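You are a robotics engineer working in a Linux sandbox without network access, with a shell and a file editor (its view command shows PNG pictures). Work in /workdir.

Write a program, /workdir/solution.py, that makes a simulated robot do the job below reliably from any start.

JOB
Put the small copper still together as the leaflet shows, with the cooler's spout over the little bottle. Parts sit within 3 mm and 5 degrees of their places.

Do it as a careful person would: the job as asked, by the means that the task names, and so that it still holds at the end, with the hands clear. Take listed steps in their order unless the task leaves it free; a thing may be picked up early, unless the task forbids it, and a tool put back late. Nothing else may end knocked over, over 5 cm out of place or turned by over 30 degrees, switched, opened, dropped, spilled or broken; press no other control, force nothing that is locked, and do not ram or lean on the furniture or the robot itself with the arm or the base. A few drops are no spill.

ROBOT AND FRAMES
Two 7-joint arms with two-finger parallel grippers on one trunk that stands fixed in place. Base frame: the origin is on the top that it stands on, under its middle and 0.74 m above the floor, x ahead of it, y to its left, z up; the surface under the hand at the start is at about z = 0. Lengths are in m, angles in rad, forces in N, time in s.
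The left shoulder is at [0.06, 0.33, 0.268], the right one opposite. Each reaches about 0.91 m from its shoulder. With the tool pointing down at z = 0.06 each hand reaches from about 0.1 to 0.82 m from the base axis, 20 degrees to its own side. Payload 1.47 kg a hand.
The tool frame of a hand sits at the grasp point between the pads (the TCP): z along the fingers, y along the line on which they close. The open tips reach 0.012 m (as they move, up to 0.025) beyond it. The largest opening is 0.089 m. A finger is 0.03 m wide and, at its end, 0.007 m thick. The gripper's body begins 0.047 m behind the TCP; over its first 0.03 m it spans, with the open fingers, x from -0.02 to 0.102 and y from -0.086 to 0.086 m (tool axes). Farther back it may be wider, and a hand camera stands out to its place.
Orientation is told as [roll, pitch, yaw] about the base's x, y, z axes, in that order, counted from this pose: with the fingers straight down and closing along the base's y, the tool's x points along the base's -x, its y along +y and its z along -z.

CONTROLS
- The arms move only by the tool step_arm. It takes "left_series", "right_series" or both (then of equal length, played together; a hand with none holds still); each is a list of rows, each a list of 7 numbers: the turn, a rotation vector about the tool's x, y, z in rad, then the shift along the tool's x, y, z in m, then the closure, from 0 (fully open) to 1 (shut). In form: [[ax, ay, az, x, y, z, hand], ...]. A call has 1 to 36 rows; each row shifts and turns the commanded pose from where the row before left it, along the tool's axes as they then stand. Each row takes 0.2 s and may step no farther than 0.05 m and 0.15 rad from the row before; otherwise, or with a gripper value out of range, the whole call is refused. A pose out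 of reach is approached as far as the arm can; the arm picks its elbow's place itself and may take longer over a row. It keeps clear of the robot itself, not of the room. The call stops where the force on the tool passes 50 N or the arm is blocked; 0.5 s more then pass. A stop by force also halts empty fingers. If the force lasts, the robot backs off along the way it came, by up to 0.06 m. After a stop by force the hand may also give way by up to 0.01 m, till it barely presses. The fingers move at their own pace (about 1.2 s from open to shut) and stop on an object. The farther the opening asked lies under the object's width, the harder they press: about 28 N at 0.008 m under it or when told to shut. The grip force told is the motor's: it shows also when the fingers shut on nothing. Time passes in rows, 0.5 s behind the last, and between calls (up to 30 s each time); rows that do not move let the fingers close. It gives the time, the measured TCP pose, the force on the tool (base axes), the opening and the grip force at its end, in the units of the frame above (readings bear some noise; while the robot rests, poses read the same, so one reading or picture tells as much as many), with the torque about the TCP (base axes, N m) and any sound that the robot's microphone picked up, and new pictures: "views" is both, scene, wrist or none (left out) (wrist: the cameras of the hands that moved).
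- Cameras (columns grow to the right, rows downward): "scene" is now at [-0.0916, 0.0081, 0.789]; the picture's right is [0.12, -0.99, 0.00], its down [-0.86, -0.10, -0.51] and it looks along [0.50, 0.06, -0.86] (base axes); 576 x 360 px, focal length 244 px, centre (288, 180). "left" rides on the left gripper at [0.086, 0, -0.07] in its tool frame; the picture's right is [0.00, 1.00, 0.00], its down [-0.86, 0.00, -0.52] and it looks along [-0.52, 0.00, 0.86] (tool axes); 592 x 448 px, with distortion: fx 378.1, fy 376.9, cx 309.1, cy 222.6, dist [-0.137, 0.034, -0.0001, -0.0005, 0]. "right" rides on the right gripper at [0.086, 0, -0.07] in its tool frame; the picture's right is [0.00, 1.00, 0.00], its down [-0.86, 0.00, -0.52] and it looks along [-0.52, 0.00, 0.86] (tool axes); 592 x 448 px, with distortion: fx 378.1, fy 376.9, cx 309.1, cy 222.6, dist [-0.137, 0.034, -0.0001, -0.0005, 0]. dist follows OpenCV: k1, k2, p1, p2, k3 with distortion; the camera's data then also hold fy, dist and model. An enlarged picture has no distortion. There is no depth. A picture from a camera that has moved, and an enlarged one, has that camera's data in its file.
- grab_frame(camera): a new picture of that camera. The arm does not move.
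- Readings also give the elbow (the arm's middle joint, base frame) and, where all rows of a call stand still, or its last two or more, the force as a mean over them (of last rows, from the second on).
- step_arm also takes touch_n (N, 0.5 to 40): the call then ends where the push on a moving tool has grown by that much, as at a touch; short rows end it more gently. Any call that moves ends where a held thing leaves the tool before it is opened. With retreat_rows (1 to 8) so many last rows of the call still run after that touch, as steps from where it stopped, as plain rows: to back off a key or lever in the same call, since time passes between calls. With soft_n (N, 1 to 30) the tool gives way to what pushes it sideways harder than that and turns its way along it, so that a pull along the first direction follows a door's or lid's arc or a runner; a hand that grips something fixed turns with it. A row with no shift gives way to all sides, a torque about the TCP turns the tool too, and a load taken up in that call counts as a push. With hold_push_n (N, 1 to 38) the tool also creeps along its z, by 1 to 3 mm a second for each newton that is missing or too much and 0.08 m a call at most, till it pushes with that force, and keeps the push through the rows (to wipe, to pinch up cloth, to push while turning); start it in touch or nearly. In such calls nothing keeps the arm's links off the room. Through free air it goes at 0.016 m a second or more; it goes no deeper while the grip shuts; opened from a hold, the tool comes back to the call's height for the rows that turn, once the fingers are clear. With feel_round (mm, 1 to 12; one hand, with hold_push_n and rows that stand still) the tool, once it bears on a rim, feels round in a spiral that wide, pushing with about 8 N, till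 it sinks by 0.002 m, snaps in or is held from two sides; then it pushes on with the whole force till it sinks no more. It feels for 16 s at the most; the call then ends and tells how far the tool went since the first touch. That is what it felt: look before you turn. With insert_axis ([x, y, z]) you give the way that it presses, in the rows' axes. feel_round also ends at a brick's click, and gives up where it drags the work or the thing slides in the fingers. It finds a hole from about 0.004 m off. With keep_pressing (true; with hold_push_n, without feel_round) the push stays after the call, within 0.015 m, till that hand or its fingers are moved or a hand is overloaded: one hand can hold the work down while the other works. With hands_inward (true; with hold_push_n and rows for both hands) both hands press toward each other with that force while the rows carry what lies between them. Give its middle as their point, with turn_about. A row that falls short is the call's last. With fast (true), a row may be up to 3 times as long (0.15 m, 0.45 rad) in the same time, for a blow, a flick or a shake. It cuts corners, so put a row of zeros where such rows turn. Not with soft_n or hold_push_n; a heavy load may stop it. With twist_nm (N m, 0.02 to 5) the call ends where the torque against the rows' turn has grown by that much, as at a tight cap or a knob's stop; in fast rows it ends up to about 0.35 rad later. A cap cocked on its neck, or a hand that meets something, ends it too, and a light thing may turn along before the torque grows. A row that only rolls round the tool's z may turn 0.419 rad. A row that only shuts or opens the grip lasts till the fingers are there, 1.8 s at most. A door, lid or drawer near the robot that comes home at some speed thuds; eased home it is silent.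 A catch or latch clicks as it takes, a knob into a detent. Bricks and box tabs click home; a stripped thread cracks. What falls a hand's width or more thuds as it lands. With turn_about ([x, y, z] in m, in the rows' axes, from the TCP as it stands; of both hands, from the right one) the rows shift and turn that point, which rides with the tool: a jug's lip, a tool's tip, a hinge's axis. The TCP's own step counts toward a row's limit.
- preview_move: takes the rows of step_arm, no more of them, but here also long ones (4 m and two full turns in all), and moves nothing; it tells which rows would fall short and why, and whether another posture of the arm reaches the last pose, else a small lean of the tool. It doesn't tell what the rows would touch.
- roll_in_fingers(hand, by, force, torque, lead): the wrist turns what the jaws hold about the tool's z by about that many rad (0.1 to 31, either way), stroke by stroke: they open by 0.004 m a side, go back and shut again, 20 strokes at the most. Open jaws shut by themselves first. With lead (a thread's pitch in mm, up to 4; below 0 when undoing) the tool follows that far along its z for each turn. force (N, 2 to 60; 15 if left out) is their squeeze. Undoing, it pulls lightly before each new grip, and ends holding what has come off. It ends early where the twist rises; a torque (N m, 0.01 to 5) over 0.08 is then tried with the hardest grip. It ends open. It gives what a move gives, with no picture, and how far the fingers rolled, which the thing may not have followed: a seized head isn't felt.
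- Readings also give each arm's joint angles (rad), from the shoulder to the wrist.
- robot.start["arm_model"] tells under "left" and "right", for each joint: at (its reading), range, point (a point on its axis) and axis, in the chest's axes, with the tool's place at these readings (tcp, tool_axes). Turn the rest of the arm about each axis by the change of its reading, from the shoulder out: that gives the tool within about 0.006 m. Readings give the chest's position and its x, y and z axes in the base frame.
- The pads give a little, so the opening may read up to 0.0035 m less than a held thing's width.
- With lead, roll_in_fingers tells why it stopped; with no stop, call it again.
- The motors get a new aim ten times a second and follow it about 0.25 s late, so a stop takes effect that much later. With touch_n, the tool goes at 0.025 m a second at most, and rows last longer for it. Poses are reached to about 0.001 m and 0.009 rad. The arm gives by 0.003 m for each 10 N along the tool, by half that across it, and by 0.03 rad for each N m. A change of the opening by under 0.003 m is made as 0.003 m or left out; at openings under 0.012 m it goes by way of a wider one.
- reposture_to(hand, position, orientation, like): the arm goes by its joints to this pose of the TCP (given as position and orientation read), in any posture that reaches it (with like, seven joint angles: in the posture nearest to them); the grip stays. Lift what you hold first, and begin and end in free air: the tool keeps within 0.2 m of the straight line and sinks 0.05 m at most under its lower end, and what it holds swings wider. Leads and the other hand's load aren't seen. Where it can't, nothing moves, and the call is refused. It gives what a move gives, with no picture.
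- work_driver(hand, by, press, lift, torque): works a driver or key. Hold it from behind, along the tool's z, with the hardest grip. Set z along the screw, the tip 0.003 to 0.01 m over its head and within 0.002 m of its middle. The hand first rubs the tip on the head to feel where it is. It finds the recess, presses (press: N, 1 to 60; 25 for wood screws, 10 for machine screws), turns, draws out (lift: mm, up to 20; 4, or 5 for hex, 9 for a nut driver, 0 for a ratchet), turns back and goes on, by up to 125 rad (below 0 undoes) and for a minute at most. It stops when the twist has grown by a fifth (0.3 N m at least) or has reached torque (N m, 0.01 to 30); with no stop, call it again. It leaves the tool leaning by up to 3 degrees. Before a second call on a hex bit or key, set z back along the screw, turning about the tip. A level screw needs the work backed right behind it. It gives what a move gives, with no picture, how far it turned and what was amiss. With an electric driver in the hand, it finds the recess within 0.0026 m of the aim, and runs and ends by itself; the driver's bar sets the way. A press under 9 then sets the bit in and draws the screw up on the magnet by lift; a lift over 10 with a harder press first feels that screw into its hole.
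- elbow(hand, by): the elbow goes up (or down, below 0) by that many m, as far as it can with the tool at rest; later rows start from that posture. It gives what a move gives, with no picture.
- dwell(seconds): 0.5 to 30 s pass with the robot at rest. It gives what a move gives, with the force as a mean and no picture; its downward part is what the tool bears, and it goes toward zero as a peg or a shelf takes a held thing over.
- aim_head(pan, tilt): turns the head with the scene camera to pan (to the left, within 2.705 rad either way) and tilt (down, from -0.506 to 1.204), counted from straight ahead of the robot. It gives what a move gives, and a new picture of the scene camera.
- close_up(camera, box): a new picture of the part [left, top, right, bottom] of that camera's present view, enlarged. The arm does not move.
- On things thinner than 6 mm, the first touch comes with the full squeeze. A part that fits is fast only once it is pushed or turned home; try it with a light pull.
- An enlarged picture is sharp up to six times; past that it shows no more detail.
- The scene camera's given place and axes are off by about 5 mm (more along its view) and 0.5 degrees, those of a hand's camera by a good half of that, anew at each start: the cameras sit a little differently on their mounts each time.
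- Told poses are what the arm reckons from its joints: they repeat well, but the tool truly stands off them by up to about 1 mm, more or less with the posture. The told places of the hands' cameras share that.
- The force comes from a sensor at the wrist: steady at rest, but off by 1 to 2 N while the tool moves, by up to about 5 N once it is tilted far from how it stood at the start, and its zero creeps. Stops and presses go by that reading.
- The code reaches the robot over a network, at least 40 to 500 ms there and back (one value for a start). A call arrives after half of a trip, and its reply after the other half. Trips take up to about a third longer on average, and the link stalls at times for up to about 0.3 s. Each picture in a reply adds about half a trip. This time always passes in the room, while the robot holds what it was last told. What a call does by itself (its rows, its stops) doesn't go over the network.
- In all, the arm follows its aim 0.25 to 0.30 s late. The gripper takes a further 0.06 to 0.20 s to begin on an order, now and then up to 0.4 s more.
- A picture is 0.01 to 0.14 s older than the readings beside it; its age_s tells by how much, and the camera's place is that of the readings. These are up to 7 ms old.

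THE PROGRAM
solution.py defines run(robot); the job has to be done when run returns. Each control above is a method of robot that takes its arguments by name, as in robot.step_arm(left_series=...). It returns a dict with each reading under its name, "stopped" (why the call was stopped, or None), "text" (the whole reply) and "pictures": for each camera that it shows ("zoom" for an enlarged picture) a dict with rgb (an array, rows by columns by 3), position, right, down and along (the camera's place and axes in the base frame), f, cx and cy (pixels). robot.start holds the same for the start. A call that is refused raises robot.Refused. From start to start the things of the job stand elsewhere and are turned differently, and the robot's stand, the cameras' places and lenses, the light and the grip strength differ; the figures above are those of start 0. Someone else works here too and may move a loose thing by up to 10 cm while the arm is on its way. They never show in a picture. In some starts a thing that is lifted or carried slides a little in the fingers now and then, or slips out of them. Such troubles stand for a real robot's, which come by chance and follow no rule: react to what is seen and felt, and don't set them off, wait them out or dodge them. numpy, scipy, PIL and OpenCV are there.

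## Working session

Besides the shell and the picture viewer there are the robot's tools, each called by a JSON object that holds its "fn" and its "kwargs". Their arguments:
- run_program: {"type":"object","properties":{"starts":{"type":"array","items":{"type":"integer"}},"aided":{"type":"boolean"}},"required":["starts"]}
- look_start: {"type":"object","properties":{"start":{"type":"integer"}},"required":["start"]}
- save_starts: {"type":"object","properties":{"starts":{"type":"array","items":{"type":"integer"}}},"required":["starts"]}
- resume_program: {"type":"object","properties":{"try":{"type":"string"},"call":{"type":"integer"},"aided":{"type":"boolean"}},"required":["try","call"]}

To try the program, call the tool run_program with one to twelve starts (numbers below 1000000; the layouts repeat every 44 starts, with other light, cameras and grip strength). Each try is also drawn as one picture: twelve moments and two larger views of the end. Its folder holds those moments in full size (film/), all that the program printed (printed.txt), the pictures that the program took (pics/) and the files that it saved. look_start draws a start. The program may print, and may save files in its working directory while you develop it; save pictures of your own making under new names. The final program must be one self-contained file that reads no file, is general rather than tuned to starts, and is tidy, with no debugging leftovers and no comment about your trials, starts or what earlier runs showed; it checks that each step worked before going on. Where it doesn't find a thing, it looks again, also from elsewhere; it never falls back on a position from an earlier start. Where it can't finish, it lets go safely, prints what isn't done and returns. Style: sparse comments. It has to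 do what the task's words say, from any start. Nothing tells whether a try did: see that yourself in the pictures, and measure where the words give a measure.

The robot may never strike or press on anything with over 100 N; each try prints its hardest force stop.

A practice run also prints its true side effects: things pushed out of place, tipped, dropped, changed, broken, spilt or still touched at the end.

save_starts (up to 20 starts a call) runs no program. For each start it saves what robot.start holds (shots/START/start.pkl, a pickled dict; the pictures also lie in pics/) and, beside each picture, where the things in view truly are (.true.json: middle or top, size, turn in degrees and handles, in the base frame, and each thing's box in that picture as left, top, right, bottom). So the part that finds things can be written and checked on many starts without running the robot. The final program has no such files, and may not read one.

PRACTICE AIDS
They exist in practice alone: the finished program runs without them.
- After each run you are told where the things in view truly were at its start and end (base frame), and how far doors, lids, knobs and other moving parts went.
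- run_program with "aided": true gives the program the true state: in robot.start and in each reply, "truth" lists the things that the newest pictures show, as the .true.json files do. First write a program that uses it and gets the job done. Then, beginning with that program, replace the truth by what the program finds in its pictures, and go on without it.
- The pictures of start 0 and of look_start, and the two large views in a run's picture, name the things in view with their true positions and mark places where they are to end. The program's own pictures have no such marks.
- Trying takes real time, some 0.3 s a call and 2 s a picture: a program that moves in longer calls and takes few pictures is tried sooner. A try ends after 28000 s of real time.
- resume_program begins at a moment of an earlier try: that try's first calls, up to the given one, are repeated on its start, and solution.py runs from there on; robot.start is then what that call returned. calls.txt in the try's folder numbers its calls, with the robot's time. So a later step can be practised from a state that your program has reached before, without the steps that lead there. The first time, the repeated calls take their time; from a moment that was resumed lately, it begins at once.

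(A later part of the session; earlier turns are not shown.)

```bash
cd /workdir && cat src/e_arm.py src/f_rig.py src/g_world.py
```

```text
# ---------------------------------------------------------------- kinematics

class Arm:
    def __init__(self, start, hand):
        model = start["arm_model"][hand]
        chest = frame(start["chest position"], np.array(start["chest axes"]).T)
        self.rest, self.limits = np.array(model["at"]), np.array(model["range"]).T
        self.points, self.axes = apply(chest, model["point"]), unit(model["axis"] @ chest[:3, :3].T)
        self.tool = tool_pose(start, hand)
        self.twists = np.zeros((7, 4, 4))
        self.twists[:, :3, :3] = np.cross(np.eye(3), self.axes[:, None])
        self.twists[:, :3, 3] = np.cross(self.points, self.axes)
        self.shoulder, _, _, elbow, wrist, _, flange = self.points
        knee = wrist + 0.18 * self.axes[4] * np.sign(self.axes[4] @ (elbow - wrist))
        runs = [(0, self.shoulder - 0.06 * self.axes[1], self.shoulder + 0.06 * self.axes[1], 0.056),
                (2, self.shoulder, elbow, 0.064), (3, elbow, knee, 0.062), (3, knee, wrist, 0.05),
                (4, wrist - 0.06 * self.axes[5], wrist + 0.06 * self.axes[5], 0.045),
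                (5, flange - 0.13 * self.tool[:3, 2], flange, 0.045)]
        table = np.array([[link, *centre, radius] for link, a, b, radius in runs for centre in spaced(a, b, 0.045)])
        self.link, self.centres, self.radii = table[:, 0].astype(int), table[:, 1:4], table[:, 4]

    def links(self, joints):
        turn = (joints - self.rest)[..., None, None]
        moves = np.eye(4) + np.sin(turn) * self.twists + (1 - np.cos(turn)) * (self.twists @ self.twists)
        for i in range(1, 7):
            moves[..., i, :, :] = moves[..., i - 1, :, :] @ moves[..., i, :, :]
        return moves

    def balls(self, joints):
        moves = self.links(joints)[..., self.link, :3, :]
        centres = (moves[..., :3] @ self.centres[..., None])[..., 0] + moves[..., 3]
        return np.concatenate([centres, np.broadcast_to(self.radii[:, None], centres.shape[:-1] + (1,))], -1)

    def solve(self, poses, joints, rounds):
        """Joint angles for a list of tool poses, from a guess, and whether they reach. The last joint isn't limited."""
        joints = np.array(np.broadcast_to(joints, (len(poses), 7)))
        for i in range(rounds + 1):
            moves = self.links(joints)
            tool = moves[:, 6] @ self.tool
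            error = np.concatenate([poses[:, :3, 3] - tool[:, :3, 3],
                                    0.3 * rotvec(poses[:, :3, :3] @ np.swapaxes(tool[:, :3, :3], 1, 2))], -1)
            if i == rounds:
                return joints, np.linalg.norm(error, axis=-1) < 3 * MM
            axes = (moves[..., :3, :3] @ self.axes[..., None])[..., 0]
            points = (moves[..., :3, :3] @ self.points[..., None])[..., 0] + moves[..., :3, 3]
            transposed = np.concatenate([np.cross(axes, tool[:, None, :3, 3] - points), 0.3 * axes], -1)
            jacobian = np.swapaxes(transposed, 1, 2)
            ease = 0.15 * (self.rest - joints)[..., None] * np.array([[0.2], [1], [0.6], [0], [0.3], [0], [0]])
            ease *= i < rounds - 3
            step = ease + transposed @ np.linalg.solve(jacobian @ transposed + 2e-4 * np.eye(6),
                                                       error[..., None] - jacobian @ ease)
            joints += step[..., 0] / np.maximum(np.abs(step).max(1) / 0.35, 1)
            joints[:, :6] = np.clip(joints[:, :6], *self.limits[:, :6])

    def follow(self, path, joints):
        """Joint angles along a path of tool poses, or None if it can't be followed."""
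        track = []
        for pose in path:
            (joints,), (reached,) = self.solve(pose[None], joints, 4)
            if not reached:
                return None
            track.append(joints)
        return np.array(track)

    def slack(self, joints):
        return np.minimum(joints - self.limits[0], self.limits[1] - joints).min(-1)


def tool_pose(reading, hand):
    return frame(reading[hand + "_position"],
                 Rotation.from_euler("xyz", reading[hand + "_orientation"]).as_matrix() @ DOWNWARD)


# ---------------------------------------------------------------- the robot

HANDS = {"left": 1, "right": -1}
CAMERA_IN_TOOL = frame((0.086, 0, -0.07), np.array([[0, 1, 0], [-0.8561, 0, -0.5168], [-0.5168, 0, 0.8561]]).T)


def glide(a, b, roll=0.0, bow=(0, 0, 0), pitch=0.04):
    """Tool poses from a to b, in steps that make a row each. roll adds whole turns, bow bends the line."""
    tilt = rotvec(swing(a[:3, 2], b[:3, 2]))
    roll += rotvec((rot(tilt) @ a[:3, :3]).T @ b[:3, :3])[2]
    line = b[:3, 3] - a[:3, 3]
    count = 1 + int(max((np.linalg.norm(line) + 2 * np.linalg.norm(bow)) / pitch,
                        np.linalg.norm([*tilt, roll]) / 0.135))
    share = np.arange(1, count + 1)[:, None] / count
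    return frame(a[:3, 3] + share * line + np.sin(np.pi * share) * bow,
                 rot(share * tilt) @ a[:3, :3] @ rot(share * roll * UP))


def upright_tool(yaw, pitch=0.0):
    return Rotation.from_euler("xyz", [0, pitch, yaw]).as_matrix() @ DOWNWARD


def looking_at(spot, distance, yaw, pitch):
    axes = upright_tool(yaw, pitch)
    return frame(spot - axes @ apply(CAMERA_IN_TOOL, distance * UP), axes)


class Rig:
    def __init__(self, robot):
        self.robot, self.state = robot, dict(robot.start)
        self.arms = {hand: Arm(robot.start, hand) for hand in HANDS}
        self.aim = {hand: self.tool(hand) for hand in HANDS}
        self.closure = dict.fromkeys(HANDS, 0.0)
        self.mount = {camera: np.eye(4) for camera in (*HANDS, "scene")}

    def call(self, control, **arguments):
        reply = getattr(self.robot, control)(**arguments)
        self.state.update(reply)
        return reply

    def tool(self, hand):
        return tool_pose(self.state, hand)

    def joints(self, hand):
        return np.array(self.state[hand + "_joint angles"])

    def width(self, hand):
        return max(0.0, round(self.state[hand + "_grip_width"], 4))

    def force(self, hand):
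        return np.array(self.state[hand + "_wrist_force"])

    def arm_shape(self, hand):
        return Shape(Balls(self.arms[hand].balls(self.joints(hand)))), np.eye(4)

    def rows(self, hand, path):
        steps = inverse(np.array([self.aim[hand], *path[:-1]])) @ path
        return np.column_stack([rotvec(steps[:, :3, :3]), steps[:, :3, 3], [self.closure[hand]] * len(path)]).tolist()

    def allows(self, hand, path):
        rows = self.rows(hand, path[np.unique(np.linspace(0, len(path) - 1, 36).astype(int))])
        try:
            return "every row is in reach" in self.robot.preview_move(**{hand + "_series": rows})["text"]
        except self.robot.Refused:
            return False

    def follow(self, hand, path, **guard):
        """Moves the tool through poses and tells whether it got to the last one."""
        for first in range(0, len(path), 36):
            piece = path[first:first + 36]
            stopped = self.call("step_arm", **{hand + "_series": self.rows(hand, piece)}, **guard)["stopped"]
            gap, angle = apart(self.tool(hand), piece[-1])
            if stopped or gap > 6 * MM or angle > 0.06:
                self.aim[hand] = self.tool(hand)
                return False
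            self.aim[hand] = piece[-1]
        return True

    def slide(self, hand, goal, pitch=0.04, **guard):
        return self.follow(hand, glide(self.aim[hand], goal, pitch=pitch), **guard)

    def reposture(self, hand, goal):
        self.call("reposture_to", hand=hand, position=goal[:3, 3].tolist(), like=self.arms[hand].rest.tolist(),
                  orientation=Rotation.from_matrix(goal[:3, :3] @ DOWNWARD).as_euler("xyz").tolist())
        self.aim[hand] = self.tool(hand)

    def grip(self, hand, opening):
        self.closure[hand] = float(np.clip(1 - opening / FULL_OPENING, 0, 1))
        self.call("step_arm", **{hand + "_series": [[0.0] * 6 + [self.closure[hand]]]})

    def look(self, camera, zoom=1.0, toward=(0, 0)):
        """A view through a camera, enlarged about a direction given as the slopes right and down from its axis."""
        whole = self.robot.start["pictures"][camera]
        size = np.array(whole["rgb"].shape[1::-1])
        reach = size / (2 * zoom)
        middle = np.clip([whole["cx"], whole["cy"]] + whole["f"] * np.array(toward), reach, size - reach)
        box = np.rint([*middle - reach, *middle + reach]).astype(int).tolist()
        picture = self.call("close_up", camera=camera, box=box)["pictures"]["zoom"]
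        masks = [(gripper(self.width(hand), 1), self.tool(hand)) for hand in HANDS]
        masks += [(CAMERA, self.tool(hand)) for hand in HANDS if hand != camera]
        return View(camera, picture, self.mount, masks + [*map(self.arm_shape, HANDS), (TRUNK, np.eye(4))])


# ---------------------------------------------------------------- what is where

def carried(poses, balls):
    centres = apply(poses, balls[:, :3])
    return np.concatenate([centres, np.broadcast_to(balls[:, 3:], centres.shape[:-1] + (1,))], -1)


def clearance(balls, things, cap=0.03):
    """The least gap between each set of balls and the things, up to a cap."""
    gaps = np.full(balls.shape[:-1], cap)
    if not gaps.size:
        return np.zeros(balls.shape[:-2])
    centres, radii = balls[..., :3], balls[..., 3]
    box = lattice(*np.array([centres.reshape(-1, 3).min(0), centres.reshape(-1, 3).max(0)]).T).reshape(-1, 3)
    for shape, pose in things:
        back, reach = inverse(pose), cap + radii.max()
        corners = apply(back, box)
        solids = [s for s in shape.solids if np.all(corners.min(0) < s.bounds[1] + reach)
                  and np.all(corners.max(0) > s.bounds[0] - reach)]
        local = apply(back, centres) if solids else None
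        for solid in solids:
            beyond = np.maximum(solid.bounds[0] - local, local - solid.bounds[1])
            near = np.maximum(np.maximum(beyond[..., 0], beyond[..., 1]), beyond[..., 2]) - radii < gaps
            gaps[near] = np.minimum(gaps[near], solid.distance(local[near]) - radii[near])
    return gaps.min(-1)


def best_placing(view, probes, xs, ys, yaws):
    """The pose on the table at which the probes (points, map, weight) collect the most."""
    grid = lattice(xs, ys, yaws).reshape(-1, 3)
    poses, score = shifted(spin(grid[:, 2]), grid * [1, 1, 0]), 0
    for points, values, weight in probes:
        pixels = np.clip(view.project(apply(poses, points)) + 1.5, 0, view.size + 1).astype(int)
        score += weight * np.pad(values * view.clear, 1)[pixels[..., 1], pixels[..., 0]].mean(1)
    return poses[score.argmax()], score.max()


class World:
    def __init__(self):
        self.stand = self.leaflet = None
        self.poses, self.last_seen = {}, {}
        self.random = np.random.default_rng(0)

    def things(self, without=None):
        found = [(TRUNK, np.eye(4)), (MAST, np.eye(4))]
        if self.stand is not None:
            found += [(shape, self.stand) for shape in (FURNITURE, STAND, BOARD, HOLDER)]
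        if self.leaflet is not None:
            found += [(LEAFLET_FACE, self.leaflet @ LEAFLET_LEAN), (LEAFLET_BACK, self.leaflet)]
        return found + [(part.shape, pose) for part, pose in self.poses.items() if part is not without]

    def in_front(self, part):
        return [(STAND, self.stand), (HOLDER, self.stand)] + [
            (other.shape, pose) for other, pose in self.poses.items() if other is not part]

    def ground(self, points):
        local, height = apply(inverse(self.stand), points)[..., :2], np.zeros(points.shape[:-1])
        for low, high in (BOARD.bounds, STAND.solids[0].bounds):
            height[np.all((local > low[:2]) & (local < high[:2]), -1)] = high[2]
        return height

    def seat(self, part):
        return self.stand @ SEATS[part]

    def is_seated(self, part):
        if part not in self.poses:
            return False
        pose, seat = self.poses[part], self.seat(part)
        gap = np.linalg.norm(apply(pose, part.shape.middle) - apply(seat, part.shape.middle))
        angle = angle_between(pose[:3, 2], UP) if part.round else apart(pose, seat)[1]
        return gap < 3 * MM and angle < np.radians(4.5)

    def lose(self, part):
        self.last_seen[part] = self.poses.pop(part)

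    def match(self, part, view):
        """How well a distant view bears out a part's pose, taken as perfect if it hardly shows the place."""
        (score,), (shown,) = likeness(part, part.shape, self.poses[part][None], [view], 2, self.in_front(part))
        return score * (shown + 0.25) / shown if shown > 0.4 else 1.0

    def find_stand(self, view):
        plate = lattice(np.linspace(-50, 50, 3), np.linspace(-104, 104, 5), [PLATE_TOP]).reshape(-1, 3) * MM
        border = np.array([(x, y, BOARD_TOP) for x in (-85, -45, 0, 45, 95) for y in (-140, -95, 0, 95, 140)
                           if abs(x) > 70 or abs(y) > 120]) * MM
        cup, well = (np.array([[*spot, z]]) * MM + 0.018 * around(np.arange(6.0))
                     for spot, z in ((CUP, 128), (FIRE_WELL, PLATE_TOP)))
        light = np.log((view.smooth(2.0).mean(-1) + 8) / (np.median(view.rgb) + 8))
        probes = [(plate, light, -1), (border, light, 1), (cup, view.paints["b"], 0.5), (well, view.paints["k"], 0.3)]
        pose, _ = best_placing(view, probes, np.arange(0.2, 0.5, 0.008), np.arange(-0.25, 0.3, 0.008),
                               np.radians(np.arange(0, 360, 6)))
        pose, (support,) = fit_pose(Shape(*STAND.solids, *BOARD.solids), pose, [view],
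                                    [5 * MM, 5 * MM, 0, 0, 0, 0.02], [0.016, 0.008, 0.004])
        if support > 0.25:
            self.stand = pose
        return support > 0.25

    def find_leaflet(self, view):
        def border(inset):
            foot = [(0, y, inset) for y in np.linspace(-0.2, 0.2, 12)]
            sides = [(0, side * (0.21 - inset), z) for side in (-1, 1) for z in np.linspace(0.01, 0.16, 6)]
            return apply(LEAFLET_LEAN, foot + sides)

        white = view.paints["p"]
        pose, score = best_placing(view, [(border(6 * MM), white, 1), (border(-8 * MM), white, -1)],
                                   np.arange(0.35, 0.7, 0.005), np.arange(-0.5, 0.5, 0.005), np.arange(-0.3, 0.3, 0.025))
        if score > 0.35:
            self.leaflet = pose
        return score > 0.35

    def calibrate(self, views, mount):
        """Fits the stand's pose and the seats of the cameras on their mounts to views from several sides."""
        def placed(x):
            return self.stand @ frame(x[:3], rot(x[3] * UP)), {c: nudge(x[4 + 6 * i:]) for i, c in enumerate(mount)}

        def sights(x):
            stand, mounts = placed(x)
            return [(view.remounted(mounts), shape, stand, [(other, stand) for other in others])
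                    for view in views for shape, others in ((STAND, [HOLDER]), (BOARD, [STAND, HOLDER]))]

        errors = np.concatenate([np.repeat([6 * MM, 0.01] if camera == "scene" else [3 * MM, 0.006], 3)
                                 for camera in mount])
        x, support = align(sights, [6 * MM, 6 * MM, 0.3 * MM, 0.008, *0.66 * errors],
                           [0.022, 0.014, 0.008, 0.004, 0.002, 0.001], [0.05, 0.05, 0.3 * MM, 0.1, *errors])
        good = np.median(support) > 0.35
        if good:
            self.stand, mounts = placed(x)
            mount.update(mounts)
        return good

    def search(self, parts, views):
        """Looks for parts all over the table. The better match gets a place that two parts would claim."""
        views = [view.masked((Shape(STAND.solids[1]), self.stand)) for view in views]
        finds = []
        for part in parts:
            taken = [(other.shape, pose) for other, pose in self.poses.items()]
            taken += [(other.shape, pose) for score, other, pose in finds if score > 0.8]
            spots = [spot for spot in hints(part, views, 12, TABLE + self.stand[:2, 3])
                     if clearance(np.array([[*spot[:2], 0.03, 0]]), taken) > 0.003]
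            results = [search_near(part, spot, views, self.ground, self.random) for spot in spots[:7]]
            if part in self.last_seen:
                results.append(search_about(part, self.last_seen[part], views, self.random))
            finds += [(score, part, pose) for result in results for pose, score in zip(*result) if score > 0.62]
        for _, part, pose in sorted(finds, key=lambda find: -find[0]):
            if part not in self.poses and clearance(carried(pose, part.body.balls), self.things()) > -5 * MM:
                if part is DRUM and pose[2, 2] < 0:
                    pose = pose @ frame(2 * part.shape.middle, rot([np.pi, 0, 0]))
                self.poses[part] = self.turn_spout(pose, views) if part is COOLER else pose
                self.refine(part, views, 2 * MM)
                if likeness(part, part.body, self.poses[part][None], views, 2)[0] < 0.62:
                    del self.poses[part]

    def turn_spout(self, pose, views):
        poses = pose @ spin(np.radians(np.arange(0, 360, 4)))
        free = clearance(carried(poses, COOLER.shape.balls), self.things(COOLER)) > -4 * MM
        scores = [spout_likeness(turned, views) for turned in poses]
        return poses[np.argmax(scores + 1.0 * free)]

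    def refine(self, part, views, slack):
        """Fits a part's pose to views, from where it is thought to be. Returns how well each then matches."""
        pose = self.poses[part]
        turn = 0.7 * slack / part.shape.radius
        spread = np.array([slack] * 3 + [turn, turn, 0 if part.round else turn])
        pose, support = fit_pose(part.shape, pose, views, spread, [3 * slack, 1.5 * slack, 2 * MM, 1 * MM],
                                 self.in_front(part), 3 * spread, pose @ frame(part.body.middle))
        self.poses[part] = pose
        return support

    def gauge(self, part, tool, grasp, view):
        """The grasp as a view shows it, and how well that matches. The pads keep the part's axis between them."""
        pose = tool @ inverse(grasp)
        axis = pose[:3, 2]
        across = unit(np.cross(axis, np.cross(tool[:3, 1], axis)))
        pivot = frame(pose[:3, 3] + grasp[2, 3] * axis, np.column_stack([np.cross(across, axis), across, axis]))
        fits = []
        for slack in (2 * MM, 6 * MM):
            spread = np.array([slack, 1 * MM, slack, 0.02, 25 * slack, 0 if part.round else 25 * slack])
            fits.append(fit_pose(part.shape, pose, [view], spread, [3 * slack, 1.5 * slack, 2 * MM, 1 * MM], (),
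                                 spread, pivot))
        pose, (support,) = fits[int(fits[1][1][0] > fits[0][1][0] + 0.03)]
        return inverse(pose) @ tool, support

    def sight_seat(self, part, view):
        """A part's seat, from where a view shows the thing that bears it."""
        if part is PIPE:
            head, cooler = (apply(self.poses[below], below.body.bounds[1] * UP) for below in (HEAD, COOLER))
            return pipe_between(head * [1, 1, 0] + (self.seat(PIPE)[2, 3] - 0.051) * UP, cooler)
        shape, pose, nominal = STAND, self.stand, self.stand
        if part in (BOILER, COLUMN, HEAD):
            below = BENEATH[part]
            shape, pose, nominal = below.shape, self.poses[below], self.seat(below)
        spread = np.array([1.5, 1.5, 0.7, 0, 0, 0]) * MM
        fitted, (support,) = fit_pose(shape, pose, [view], spread, [4 * MM, 2 * MM, 1 * MM],
                                      [thing for thing in self.in_front(part) if thing[0] is not shape], spread)
        top = shape.bounds[1] * UP
        offset = apply(fitted if support > 0.3 else pose, top) - apply(nominal, top)
        return shifted(self.seat(part), offset * [1, 1, 0])
```

```bash
cd /workdir && cat src/h_plan.py src/i_job.py
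```

```text
# ---------------------------------------------------------------- planning grasps and routes

STANDOFF = 0.075
SPINS = spin(np.radians(np.arange(0, 360, 15)))


@dataclass
class Transfer:
    part: Part
    hand: str
    grasp: np.ndarray  # the tool's pose in the part's frame
    width: float
    goal: np.ndarray
    cost: float


def pad_placings(part, width, low, high, slant, depth):
    """Tool poses with the pads on a stretch of a part and their tips that far past its axis, the firmest first."""
    axes, line = rot([0, slant, 0]) @ DOWNWARD, np.outer(np.linspace(low, high, 41), UP)
    found = []
    for height in np.arange(low - 0.012, high + 0.0125, 0.002):
        pose = frame(height * UP - (fingertip(width) - depth) * axes[:, 2], axes)
        x, _, z = apply(inverse(pose), line).T
        inset = np.minimum(0.015 - np.abs(x), 0.0225 - np.abs(fingertip(width) - 0.0225 - z))
        held = np.mean(inset > 0) * (high - low)
        if held > 0.005 and inset.max() > 0.004:
            lever = np.linalg.norm(line[inset > 0].mean(0) - part.body.middle) * abs(np.sin(slant))
            found.append((0.009 / held + 0.004 / min(inset.max(), 0.012) + 10 * lever, pose))
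    return sorted(found, key=lambda option: option[0])


@lru_cache(None)
def grasps(part):
    """Ways to hold a part, each at every spin about its axis: tool poses in its frame, finger openings and costs."""
    found = []
    for (radius, low, high), slant in product(part.grips, np.radians(np.arange(-180, 180, 15))):
        width, kept = round(2 * radius, 4), []
        balls = np.concatenate([gripper(width).balls, CAMERA.balls])
        needed = balls[:, 3] + np.where(balls[:, 2] < -0.03, 5 * MM, -0.4 * MM)
        for depth in (0.013, 0.008, 0.004, 0):
            before = len(kept)
            for cost, pose in pad_placings(part, width, low, high, slant, depth):
                distinct = all(np.linalg.norm(pose[:3, 3] - other) > (3.5 if i < before else 7) * MM
                               for i, other in enumerate(kept))
                if len(kept) < before + 3 and distinct and np.all(part.body.distance(apply(pose, balls[:, :3])) > needed):
                    kept.append(pose[:3, 3])
                    costs = np.full(len(SPINS), cost)
                    if not part.round:
                        tube = [(Shape(part.shape.solids[1]), np.eye(4))]
                        costs[clearance(carried(SPINS @ pose, hand_balls(width)), tube, 3 * MM) < 2 * MM] = np.inf
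                    if part is COOLER:
                        eyes = apply(SPINS @ pose, CAMERA_IN_TOOL[None, :3, 3])[:, 0]
                        costs += 0.8 * ramp(np.abs(heading(eyes)), 1.8, 2.2)
                    found.append((SPINS @ pose, [width] * len(SPINS), costs))
    return tuple(map(np.array, zip(*found)))


def backed(tools, distance):
    return tools @ frame(-distance * UP)


def lean_cost(tools):
    lean = angle_between(tools[..., :3, 2], -UP)
    return np.where(lean < 1.45, 0.8 * lean + 0.7 * lean ** 2, np.inf)


def densely(path):
    return np.concatenate([path, frame((path[1:, :3, 3] + path[:-1, :3, 3]) / 2, path[1:, :3, :3])])


class Planner:
    def __init__(self, rig, world):
        self.rig, self.world = rig, world

    def obstacles(self, hand, without=None):
        other, = set(HANDS) - {hand}
        return self.world.things(without) + [self.rig.arm_shape(other)] + [
            (shape, self.rig.tool(other)) for shape in (gripper(FULL_OPENING), CAMERA)]

    def arm_gap(self, hand, joints, things):
        arm = self.rig.arms[hand]
        return clearance(arm.balls(joints)[..., arm.link >= 3, :], things, 0.06)

    def strain(self, hand, tools, widths, things):
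        """How awkward tool poses are to move into and out of; infinite where the hand or the arm can't be."""
        arm, cost, gaps = self.rig.arms[hand], np.full(len(tools), np.inf), np.full(len(tools), 0.012)
        for width, distance in product(np.unique(widths), (0, STANDOFF / 2, STANDOFF)):
            pick = (widths == width) & (gaps > 1.5 * MM)
            balls = carried(backed(tools[pick], distance), hand_balls(width))
            gaps[pick] = np.minimum(gaps[pick], clearance(balls, things, 0.012))
        free = gaps > 1.5 * MM
        if free.any():
            tools, joints, worst = tools[free], arm.rest, 0
            for poses, rounds in ((tools, 30), (backed(tools, STANDOFF), 6), (shifted(tools, 0.06 * UP), 6)):
                joints, reached = arm.solve(poses, joints, rounds)
                slack = arm.slack(np.column_stack([joints[:, :6], wrap(joints[:, 6])]))
                gap = self.arm_gap(hand, joints, things)
                span = np.linalg.norm(backed(poses, 0.25)[:, :3, 3] - arm.shoulder, axis=-1)
                awkward = 2 * ramp(slack, 0.7, 0) ** 2 + 1.5 * ramp(gap, 0.06, 0) ** 2 + 2 * ramp(span, 0.4, 0.75) ** 2
                worst = np.maximum(worst, np.where(reached & (slack > 0.03) & (gap > 0.008), awkward, np.inf))
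            cost[free] = worst + 0.004 / gaps[free] - 1 / 3
        return cost

    def has_room(self, transfer, tool):
        balls = carried(tool, hand_balls(transfer.width))
        return clearance(balls, self.obstacles(transfer.hand, transfer.part)) > -1 * MM

    def transfers(self, part, goals, any_spin):
        """Ways to take a part from where it is to one of the goal poses, about the easiest first."""
        held, widths, costs = grasps(part)
        picks, places = self.world.poses[part] @ held, goals[:, None, None] @ held
        before, after = np.nonzero(np.eye(len(SPINS)) + any_spin)
        turn = angle_between(picks[..., :3, 1][:, before], places[..., :3, 1][:, :, after])
        hope = (costs + lean_cost(picks))[:, before] + lean_cost(places)[:, :, after] + 0.08 * turn
        strains = {hand: (np.full(picks.shape[:-2], np.nan), np.full(places.shape[:-2], np.nan)) for hand in HANDS}
        offered = -np.inf
        for bound in hope.min() + np.array([0.7, 1.6, 3, np.inf]):
            goal, style, pair = np.nonzero(hope < bound)
            totals = []
            for hand, known in strains.items():
                total = hope[goal, style, pair]
                for tools, strain, index in zip((picks, places), known,
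                                                ((style, before[pair]), (goal, style, after[pair]))):
                    new = np.zeros(strain.shape, bool)
                    new[tuple(axis[total < np.inf] for axis in index)] = True
                    new &= np.isnan(strain)
                    strain[new] = self.strain(hand, tools[new], np.broadcast_to(widths, new.shape)[new],
                                              self.obstacles(hand, part))
                    total = total + np.nan_to_num(strain[index], nan=np.inf, posinf=np.inf)
                totals.append(total)
            totals = np.array(totals)
            sides, chosen = np.nonzero((totals >= offered) & (totals < bound))
            for side, i in sorted(zip(sides, chosen), key=lambda at: totals[at]):
                yield Transfer(part, list(HANDS)[side], held[style[i], before[pair[i]]], widths[style[i], 0],
                               goals[goal[i]] @ SPINS[after[pair[i]] - before[pair[i]]], totals[side, i])
            offered = bound

    def raised(self, hand, part, pose):
        """How far a part must rise from a pose to be free of everything."""
        rises = np.arange(0.03, 0.125, 0.005)
        balls = carried(shifted(pose, np.outer(rises, UP)), part.shape.balls)
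        return rises[np.argmax(clearance(balls, self.obstacles(hand, part), 0.018))] * UP

    def routes(self, hand, start, joints, goal, width, part=None, grasp=None):
        """Paths from start to goal that keep clear of things, the lowest first, with the joints at their end."""
        arm, things = self.rig.arms[hand], self.obstacles(hand, part)
        balls = [gripper(width).balls, CAMERA.balls] + ([carried(inverse(grasp), part.shape.balls)] if part else [])
        balls = np.concatenate(balls)
        margin = min(0.025, clearance(carried(np.array([start, goal]), balls), things).min() - 3 * MM)
        outward = unit(((start[:3, 3] + goal[:3, 3]) / 2 - arm.shoulder) * [1, 1, 0])
        heights = [0 if part else 0.2, *(max(start[2, 3], goal[2, 3]) + np.array([0, 0.04, 0.09, 0.15, 0.22, 0.3]))]
        for bow, height in product((0, 0.13), heights):
            a, b = (shifted(pose, max(height - pose[2, 3], 0) * UP) for pose in (start, goal))
            for roll in (0, 2 * np.pi, -2 * np.pi):
                legs = [glide(start, a), glide(a, b, roll, bow * outward), glide(b, goal)]
                path = np.concatenate([piece for leg in legs for piece in (leg, leg[-1:])])
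                if clearance(carried(densely(path), balls), things).min() >= margin:
                    track = arm.follow(path, joints)
                    if (track is not None and arm.slack(track[3:]).min() >= 0
                            and self.arm_gap(hand, track[3:], things).min() > 0.005):
                        yield path, track[-1]

    def rehearse(self, transfer):
        """The path to the part, if the arm can take it there and on to its goal. Otherwise the end that fails."""
        part, hand, width, rig = transfer.part, transfer.hand, transfer.width, self.rig
        pick, place = self.world.poses[part] @ transfer.grasp, transfer.goal @ transfer.grasp
        ready = backed(pick, STANDOFF)
        lifted = shifted(pick, self.raised(hand, part, self.world.poses[part]))
        hover = shifted(place, self.raised(hand, part, transfer.goal))
        for path, joints in islice(self.routes(hand, rig.aim[hand], rig.joints(hand), ready,
                                               min(width + GAPE, FULL_OPENING)), 3):
            taking = np.concatenate([path, glide(ready, pick), glide(pick, lifted)])
            if rig.allows(hand, taking):
                for onward, _ in islice(self.routes(hand, lifted, joints, hover, width, part, transfer.grasp), 3):
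                    if rig.allows(hand, np.concatenate([taking, onward, glide(hover, place),
                                                        glide(place, backed(place, STANDOFF))])):
                        return path, None
                return None, place
        return None, pick

    def choose(self, part, goals, any_spin, limit=np.inf):
        """The easiest transfer that the arm can do, with the path to the part."""
        failed = []
        for transfer in self.transfers(part, goals, any_spin) if len(goals) else ():
            if len(failed) >= 12 or transfer.cost > limit:
                break
            ends = self.world.poses[part] @ transfer.grasp, transfer.goal @ transfer.grasp
            if not any(hand == transfer.hand and np.all(np.less(apart(end, pose), (0.06, 0.33)))
                       for hand, pose in failed for end in ends):
                path, bad = self.rehearse(transfer)
                if bad is None:
                    return transfer, path
                failed.append((transfer.hand, bad))
        return None

    def free_spots(self, part, count):
        """Level, open places to set a part down, the roomiest near it first."""
        spots = apply(self.world.stand, lattice(np.arange(-0.15, 0.18, 0.015), np.arange(-0.42, 0.42, 0.015),
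                                                [0]).reshape(-1, 3)) * [1, 1, 0]
        foot = np.ptp(part.body.bounds[:, 0]) / 2 + 0.012
        levels = self.world.ground(spots[:, None] + foot * around(np.arange(0, 6.3, 0.5)))
        spots[:, 2] = levels[:, 0]
        spots = spots[(np.ptp(levels, axis=1) == 0) & (levels[:, 0] < PLATE_TOP * MM)]
        things = [thing for thing in self.world.things(part) if thing[0] not in (FURNITURE, BOARD)]
        room = clearance(np.pad(spots[:, None] + np.outer([0.02, 0.06, 0.12], UP), ((0, 0), (0, 0), (0, 1))), things, 0.2)
        merit = room - 0.08 * np.linalg.norm(spots - self.world.poses[part][:3, 3], axis=-1)
        chosen = []
        for i in np.argsort(-merit):
            if room[i] > np.abs(part.shape.bounds[:, :2]).max() + 0.02 and all(
                    np.linalg.norm(spots[i] - spot) > 0.09 for spot in chosen):
                chosen.append(spots[i])
        return np.array(chosen[:count]).reshape(-1, 3)

    def plan(self, part, seat):
        """A transfer to the seat or, failing that, to a better stance on the table."""
        spots = self.free_spots(part, 6)
        standing = frame(spots[:0] if part is PIPE else spots)
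        return (self.choose(part, seat[None], part.round, 5.5) or self.choose(part, standing, True, 7)
                or self.choose(part, seat[None], part.round)
                or self.choose(part, self.better_lies(part, seat, spots[:2]), False))

    def better_lies(self, part, seat, spots):
        """Poses on the spots, lying as the part does now, from which it is easiest to take it further."""
        pose, rated = self.world.poses[part], []
        for spot, turn in product(spots, SPINS[::3]):
            lying = shifted(turn @ frame(axes=pose[:3, :3]) @ frame(-part.shape.middle), spot)
            self.world.poses[part], = lying, = rested(part.shape, lying[None], self.world.ground)
            goals = seat[None] if part is PIPE else frame(spot[None])
            onward = next(self.transfers(part, goals, part is not PIPE), None)
            if onward:
                rated.append((onward.cost, lying))
        self.world.poses[part] = pose
        return np.array([lying for cost, lying in rated if cost < min(cost for cost, _ in rated) + 1])


# ---------------------------------------------------------------- the job

PARKING = {hand: frame((0.28, 0.55 * side, 0.4), upright_tool(1.5 * side)) for hand, side in HANDS.items()}
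TRIES = 8
SEARCH_ORDER = (BOTTLE, DRUM, BOILER, COLUMN, COOLER, HEAD, BURNER, PIPE)

# Rounds of looks for the left hand, mirrored for the right one: x and y looked at, distance and yaw.
TOURS = ([(0.3, 0.3, 0.52, 1.57), (0.33, 0, 0.46, 3.0), (0.33, 0, 0.46, 1.57), (0.33, 0, 0.46, 0)],
         [(0.46, 0.3, 0.42, 2.8), (0.25, 0.35, 0.42, 0.3), (0.2, 0.08, 0.42, 1.0)],
         [(0.5, 0.08, 0.4, 1.3), (0.3, 0.42, 0.4, 3.6), (0.16, 0.15, 0.4, 0)])


class Job:
    def __init__(self, robot):
        self.rig, self.world = Rig(robot), World()
        self.planner = Planner(self.rig, self.world)
        self.scene = None

    def travel(self, hand, goal, part=None, grasp=None):
        rig = self.rig
        for path, _ in islice(self.planner.routes(hand, rig.aim[hand], rig.joints(hand), goal, rig.width(hand),
                                                  part, grasp), 4):
            if rig.allows(hand, path):
                return rig.follow(hand, path)
        return False

    def park(self, hand):
        rig, goal = self.rig, PARKING[hand]
        if apart(rig.aim[hand], goal)[0] > 0.01 and not self.travel(hand, goal):
            rig.slide(hand, shifted(rig.aim[hand], max(0.42 - rig.aim[hand][2, 3], 0.02) * UP), touch_n=8)
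            rig.reposture(hand, goal)

    def overview(self):
        for hand in HANDS:
            self.park(hand)
        self.scene = self.rig.look("scene", 244 * 1.8 / self.rig.robot.start["pictures"]["scene"]["f"])
        return self.scene

    def scene_close_up(self, point, zoom):
        local = apply(inverse(self.scene.pose), point)
        return self.rig.look("scene", zoom, local[:2] / local[2])

    def tour(self, looks):
        views = []
        for hand, side in HANDS.items():
            for x, y, distance, yaw in looks:
                spot = np.array([x, side * y + self.world.stand[1, 3] * (1 - y / 0.45), 0.01])
                if self.travel(hand, looking_at(spot, distance, side * yaw, 0.25)):
                    views.append(self.rig.look(hand))
            self.park(hand)
        return views

    def get_bearings(self):
        """Finds the stand, the leaflet and the parts, and calibrates the cameras on the way."""
        world = self.world
        for pan, tilt in ((0, 1.05), (0.15, 0.95), (-0.15, 1.15)):
            self.rig.call("aim_head", pan=pan, tilt=tilt)
            scene = self.overview()
            if world.find_stand(scene):
                world.find_leaflet(scene)
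                views = [scene, *self.tour(TOURS[0])]
                if world.calibrate(views, self.rig.mount):
                    world.find_leaflet(scene)
                    world.poses[PIPE] = world.stand @ PIPE_IN_HOLDER
                    world.search(SEARCH_ORDER[:-1], views)
                    return True
        return False

    def take_stock(self):
        """Checks that the parts are where they were, and looks for those that are not."""
        world, views = self.world, [self.overview()]
        covered = set()
        for part in reversed(PARTS):
            if part in world.poses and part not in covered and world.match(part, views[0]) < 0.6:
                world.lose(part)
            if part in BENEATH and world.is_seated(part):
                covered.add(BENEATH[part])
        for looks in TOURS:
            missing = [part for part in SEARCH_ORDER if part not in world.poses]
            if missing:
                views += self.tour(looks)
                world.search(missing, views)

    def holds(self, transfer):
        return abs(self.rig.width(transfer.hand) - transfer.width) < 4 * MM

    def let_go(self, hand, width):
        self.rig.grip(hand, width + GAPE)
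        self.rig.slide(hand, backed(self.rig.aim[hand], STANDOFF), touch_n=12)

    def confirm(self, part, views):
        """Corrects a part's pose from views, the closest first. If it isn't about there, it counts as lost."""
        world, before = self.world, self.world.poses[part]
        support = world.refine(part, views, 2 * MM)
        middle = frame(part.shape.middle)
        gap, angle = apart(before @ middle, world.poses[part] @ middle)
        if support[0] > 0.3 and gap < 6 * MM and angle < 0.15:
            return True
        world.poses[part] = before
        world.lose(part)
        return False

    def take(self, transfer, path):
        rig, part, hand = self.rig, transfer.part, transfer.hand
        rig.grip(hand, transfer.width + GAPE)
        if not (rig.follow(hand, path) and self.confirm(part, [rig.look(hand), self.scene])):
            return False
        pick = self.world.poses[part] @ transfer.grasp
        rig.slide(hand, backed(pick, STANDOFF - 0.01))
        if rig.slide(hand, pick, touch_n=5):
            rig.grip(hand, 0)
            if self.holds(transfer):
                return True
        self.let_go(hand, transfer.width)
        return False

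    def lower(self, hand, place):
        """Lowers the held part till it bears on something, and tells whether that is at its place."""
        rig = self.rig
        if rig.slide(hand, shifted(place, 0.019 * UP), touch_n=5):
            rig.slide(hand, shifted(place, -0.006 * UP), pitch=1.5 * MM, touch_n=4)
        return rig.tool(hand)[2, 3] - place[2, 3] < 3 * MM

    def bring(self, transfer, goal):
        """Carries the held part to a pose and lowers it there, looking how it sits in the fingers before each try."""
        rig, world, part, hand = self.rig, self.world, transfer.part, transfer.hand
        onto_seat = apart(goal, world.seat(part))[0] < 1 * MM
        rise = self.planner.raised(hand, part, goal)
        if not self.travel(hand, shifted(goal @ transfer.grasp, rise), part, transfer.grasp):
            return False
        for _ in range(3):
            if not self.holds(transfer):
                return False
            view = rig.look(hand)
            grasp, support = world.gauge(part, rig.tool(hand), transfer.grasp, view)
            if support < 0.3:
                return False
            transfer.grasp = grasp
            if onto_seat:
                seat = world.sight_seat(part, view.masked((part.shape, rig.tool(hand) @ inverse(grasp))))
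                goal = frame(seat[:3, 3], (goal if part.round else seat)[:3, :3])
            place = goal @ grasp
            if not self.planner.has_room(transfer, place):
                return False
            rig.slide(hand, shifted(place, rise))
            if self.lower(hand, place) or not onto_seat:
                return True
            rig.slide(hand, shifted(place, rise))
        return False

    def put(self, transfer):
        """Takes the held part to its goal, or else back, and looks how it stands there."""
        rig, world, part, hand = self.rig, self.world, transfer.part, transfer.hand
        origin = world.poses.pop(part)
        rig.slide(hand, shifted(rig.aim[hand], self.planner.raised(hand, part, origin)))
        if not any(self.holds(transfer) and self.bring(transfer, goal) for goal in (transfer.goal, origin)):
            if rig.width(hand) > 2 * MM:
                rig.slide(hand, shifted(rig.aim[hand], -rig.aim[hand][2, 3] * UP), pitch=3 * MM, touch_n=4)
        world.poses[part] = rig.tool(hand) @ inverse(transfer.grasp)
        self.let_go(hand, transfer.width)
        view = rig.look(hand)
        self.park(hand)
        self.confirm(part, [view, self.scene_close_up(apply(world.poses[part], part.shape.middle), 5)])

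    def undone(self):
        return [part for part in PARTS if not self.world.is_seated(part)]

    def assemble(self):
        if not self.get_bearings():
            return
        tries = dict.fromkeys(PARTS, 0)
        while True:
            self.take_stock()
            if not self.undone():
                return
            part = self.undone()[0]
            tries[part] += 1
            if tries[part] > TRIES:
                return
            plan = part in self.world.poses and self.planner.plan(part, self.world.seat(part))
            if plan and self.take(*plan):
                self.put(plan[0])


def run(robot):
    job = Job(robot)
    job.assemble()
    if job.undone():
        print("Not in place:", ", ".join(part.name for part in job.undone()))
    else:
        print("The still is assembled.")
```

```bash
cd /workdir && cat dev/tracing.py dev/ed.py dev/see.py; ls runs; ls dev; free -m; nproc
```

```text
# ================= dev instrumentation
import time as _time, pickle as _pickle, traceback as _tb
np.set_printoptions(precision=1, suppress=True, linewidth=200)
_NAMES={'spirit burner':BURNER,'fire drum':DRUM,'copper boiler':BOILER,'brass lavender column':COLUMN,'copper onion head':HEAD,'little bottle':BOTTLE,'copper cooler':COOLER,'swan neck pipe':PIPE}
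class _S: log=None; t0=_time.time(); job=None; truth={}; views=[]; depth=0; calls=0
def _log(*a):
    print('%4.0f %3d'%(_time.time()-_S.t0,_S.calls),*a,file=_S.log,flush=True)
def _p(T): return '(%.1f %.1f %.1f) tilt %.1f to %.0f'%(*T[:3,3]*1e3,np.degrees(angle_between(T[:3,2],UP)),np.degrees(heading(T[:3,2])))
def _t(T): return '(%.0f %.0f %.0f) lean %.0f to %.0f cam %.0f'%(*T[:3,3]*1e3,np.degrees(angle_between(T[:3,2],-UP)),np.degrees(heading(-T[:3,2])),np.degrees(heading(T[:3,0])))
def _d(a,b): return '%s mm %s deg'%((b[:3,3]-a[:3,3])*1e3,np.degrees(rotvec(b[:3,:3]@a[:3,:3].T)))
def _tr(part,pose):
    for n,p in _NAMES.items():
        if p is part and n in _S.truth:
            t=_S.truth[n]; return ' |err %s tilt %s yaw %s'%((apply(pose,part.shape.middle)-t['centre'])*1e3,t.get('tilt'),t.get('yaw'))
    return ''
def _wrap(cls,name):
    def deco(f):
        orig=getattr(cls,name); setattr(cls,name,lambda *a,**k:f(orig,*a,**k))
    return deco
@_wrap(Rig,'call')
def _(o,s,control,**k):
    r=o(s,control,**k); _S.calls+=1
    if r.get('truth'): _S.truth.update({t['name']:t for t in r['truth']} if isinstance(r['truth'],list) else r['truth'])
    if r.get('stopped'): _log('      STOP',control,r['stopped'][:130].replace('the force on the tool changed by as much as was asked','TOUCH').split('; the commanded')[0])
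    for line in r['text'].split('\n'):
        if any(w in line.lower() for w in ('sound','thud','heard','fell short','falls short')): _log('      NOTE',line[:200])
    return r
@_wrap(Rig,'allows')
def _(o,s,h,path):
    r=o(s,h,path)
    if not r: _log('    preview refused',h,_t(path[-1]))
    return r
@_wrap(Rig,'follow')
def _(o,s,h,path,**k):
    r=o(s,h,path,**k)
    _log('    go',h[0],len(path),k or '',_t(path[-1]),'off',_d(path[-1],s.tool(h)),'F',s.force(h),'w%.1f'%(s.width(h)*1e3),'' if r else 'SHORT')
    return r
@_wrap(Rig,'grip')
def _(o,s,h,w):
    o(s,h,w); _log('    grip',h[0],'%.0f ->%.1f'%(w*1e3,s.width(h)*1e3),'F',s.force(h))
@_wrap(Rig,'reposture')
def _(o,s,h,g):
    _log('    REPOSTURE',h); o(s,h,g)
@_wrap(Rig,'look')
def _(o,s,*a):
    v=o(s,*a); v.picture['n']=len(_S.views); w=_S.job.world
    _S.views.append(dict(cam=v.camera,pic=dict(v.picture,rgb=cv2.imencode('.png',v.picture['rgb'])[1]),s={k:x for k,x in s.state.items() if k not in('pictures','truth','text')},truth=dict(_S.truth),
                         poses={p.name:x for p,x in w.poses.items()},stand=w.stand,mount=dict(s.mount),fits=[],call=_S.calls))
    return v
@_wrap(World,'calibrate')
def _(o,s,views,mount):
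    r=o(s,views,mount); _log('calibrate',r,len(views),_p(s.stand),*['%s %s'%(c,_d(np.eye(4),m)) for c,m in mount.items()]); return r
@_wrap(World,'search')
def _(o,s,parts,views,*a):
    _log('search',[p.name for p in parts],'views',[v.picture['n'] for v in views]); _S.depth+=1; o(s,parts,views,*a); _S.depth-=1
    for p in parts: _log('  found',p.name,*((_p(s.poses[p]),'score %.2f'%likeness(p,p.shape,s.poses[p][None],views,1)[0][0],_tr(p,s.poses[p])) if p in s.poses else ['NOT']))
@_wrap(World,'match')
def _(o,s,part,view):
    r=o(s,part,view); _S.matches.append('%s %.2f'%(part.name[:4],r)); return r
@_wrap(World,'refine')
def _(o,s,part,views,slack):
    b=s.poses[part]; r=o(s,part,views,slack)
    if not _S.depth:
        n=views[0].picture['n']
        for v in views: _S.views[v.picture['n']]['fits'].append(('refine',part.name,b,s.poses[part],r))
        _log('  refine #%d'%n,part.name,'sup',*['%.2f'%x for x in r],_p(s.poses[part]),'moved',_d(b,s.poses[part]),_tr(part,s.poses[part]))
    return r
@_wrap(World,'gauge')
def _(o,s,part,tool,grasp,view):
    g,r=o(s,part,tool,grasp,view); n=view.picture['n']; a,b=tool@inverse(grasp),tool@inverse(g); _S.views[n]['fits'].append(('gauge',part.name,a,b,r))
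    _log('  gauge #%d'%n,part.name,'sup %.2f'%r,'in tool',_d(inverse(grasp),inverse(g)),_tr(part,b)); return g,r
@_wrap(World,'sight_seat')
def _(o,s,part,view):
    r=o(s,part,view); _log('  seat',_d(s.seat(part),r)); return r
@_wrap(Planner,'plan')
def _(o,s,part,seat):
    t=_time.time(); r=o(s,part,seat); tr=r and r[0]
    _log('PLAN',part.name,'%.0fs'%(_time.time()-t),tr and '%s w%.0f c%.1f pick %s place %s%s'%(tr.hand[0],tr.width*1e3,tr.cost,_t(s.world.poses[part]@tr.grasp),_t(tr.goal@tr.grasp),'' if apart(tr.goal,seat)[0]<1e-3 else ' STAGING')); return r
@_wrap(Job,'take_stock')
def _(o,s):
    _S.matches=[]; o(s); _log('stock',*_S.matches,'| undone',len(s.undone()))
@_wrap(Job,'lower')
def _(o,s,h,place,*a):
    r=o(s,h,place,*a); _log('  lower',r,_d(place,s.rig.tool(h)),'F',s.rig.force(h)); return r
@_wrap(Job,'put')
def _(o,s,tr):
    o(s,tr); p=tr.part
    _log('PUT',p.name,'seated' if s.world.is_seated(p) else 'NOT SEATED',_d(s.world.seat(p),s.world.poses[p]) if p in s.world.poses else 'lost')
@_wrap(Job,'__init__')
def _(o,s,robot):
    o(s,robot); _S.job=s
_run=run; TRIES=4
def run(robot):
    _S.log=open('log.txt','w'); _S.t0=_time.time(); _S.views=[]; _S.calls=0; _S.truth={}
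    try: _run(robot)
    except BaseException: _log(_tb.format_exc()); print('CRASH',_tb.format_exc()[-400:])
    finally: _pickle.dump(_S.views,open('views.pkl','wb')); _log('end t',_S.job.rig.state['t'])
def sub(f,a,b):
    f=f if '/' in f else __import__('glob').glob('/workdir/src/%s_*.py'%f)[0]
    s=open(f).read(); assert s.count(a)==1,(f,a,s.count(a)); open(f,'w').write(s.replace(a,b))
def between(f,a,b,new):
    f=f if '/' in f else __import__('glob').glob('/workdir/src/%s_*.py'%f)[0]
    s=open(f).read(); assert s.count(a)==1,(f,a,s.count(a)); i=s.index(a); j=s.index(b,i) if b else len(s); open(f,'w').write(s[:i]+new+s[j:])
import sys,glob; sys.path.insert(0,'dev')
from calib import *
BY={p.name:p for p in PARTS}
np.set_printoptions(precision=1,suppress=True,linewidth=170)
def rundir(r): return r if '/' in r else glob.glob('/workdir/runs/'+r.replace(':','_start')+('' if ':' in r else '_*'))[0]
def views_of(r):
    D=pickle.load(open(rundir(r)+'/views.pkl','rb')); last=D[-1]['mount']
    for d in D:
        pic=dict(d['pic'],rgb=cv2.imdecode(d['pic']['rgb'],1)); s=d['s']
        masks=[(gripper(max(0,round(s[h+'_grip_width'],4)),1),tcp(s,h)) for h in HANDS]+[(CAMERA,tcp(s,h)) for h in HANDS if h!=d['cam']]
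        d['view']=View(d['cam'],pic,last,masks); d['tool']=tcp(s,d['cam']) if d['cam']!='scene' else None
    return D
def show(d,crop=True,overlay=True):
    v=d['view']; items={BY[n]:p for n,p in d['poses'].items()}; focus=None
    for f in d['fits']: items[BY[f[1]]]=f[3]; focus=(BY[f[1]],f[3])
    it=[(p.shape,x) for p,x in items.items()]+([(STAND,d['stand'])] if d['stand'] is not None else [])
    k=2 if crop and focus else 1
    im=draw(v,it if overlay else [],scale=k)
    if crop and focus:
        c=apply(focus[1],focus[0].shape.middle); u=v.project(c)*k; r=int(k*1.35*focus[0].shape.radius*v.f/np.linalg.norm(c-v.eye))
        im=np.pad(im,((2*r,2*r),(2*r,2*r),(0,0)))[int(u[1])+r:int(u[1])+3*r,int(u[0])+r:int(u[0])+3*r]
    return im
if __name__=='__main__':
    D=views_of(sys.argv[1]); a=[x for x in sys.argv[2:] if x[0]!='-']; o=[x for x in sys.argv[2:] if x[0]=='-']
    ims=[show(D[int(n)],'-w' not in o,'-r' not in o) for n in a]; c=min(len(ims),3 if len(ims)!=4 else 2)
    mont(ims,c,'/tmp/a.png',{1:900,2:600,3:460}[c],a)
002_start1
004_start0
005_start0
006_start35
007_start35
008_start35
009_start0
009_start19
009_start34
010_start1
010_start14
010_start21
010_start25
010_start38
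010_start8
011_start35
012_start3
012_start35
012_start5
012_start8
013_start0
013_start1
013_start14
013_start19
013_start2
013_start25
013_start34
013_start38
013_start5
013_start8
base0.py
build.sh
calib.py
chk.py
collect.py
colours.py
ed.py
find1.py
gam.py
lf.sh
lg.sh
meas.py
mont.py
plan1.py
plan2.py
plan3.py
prep.py
refine.py
refparts.py
see.py
sol.py
tracing.py
views.py
world0.py
world1.py
               total        used        free      shared  buff/cache   available
Mem:            3984         347        3433          13         424        3637
Swap:              0           0           0
2
```

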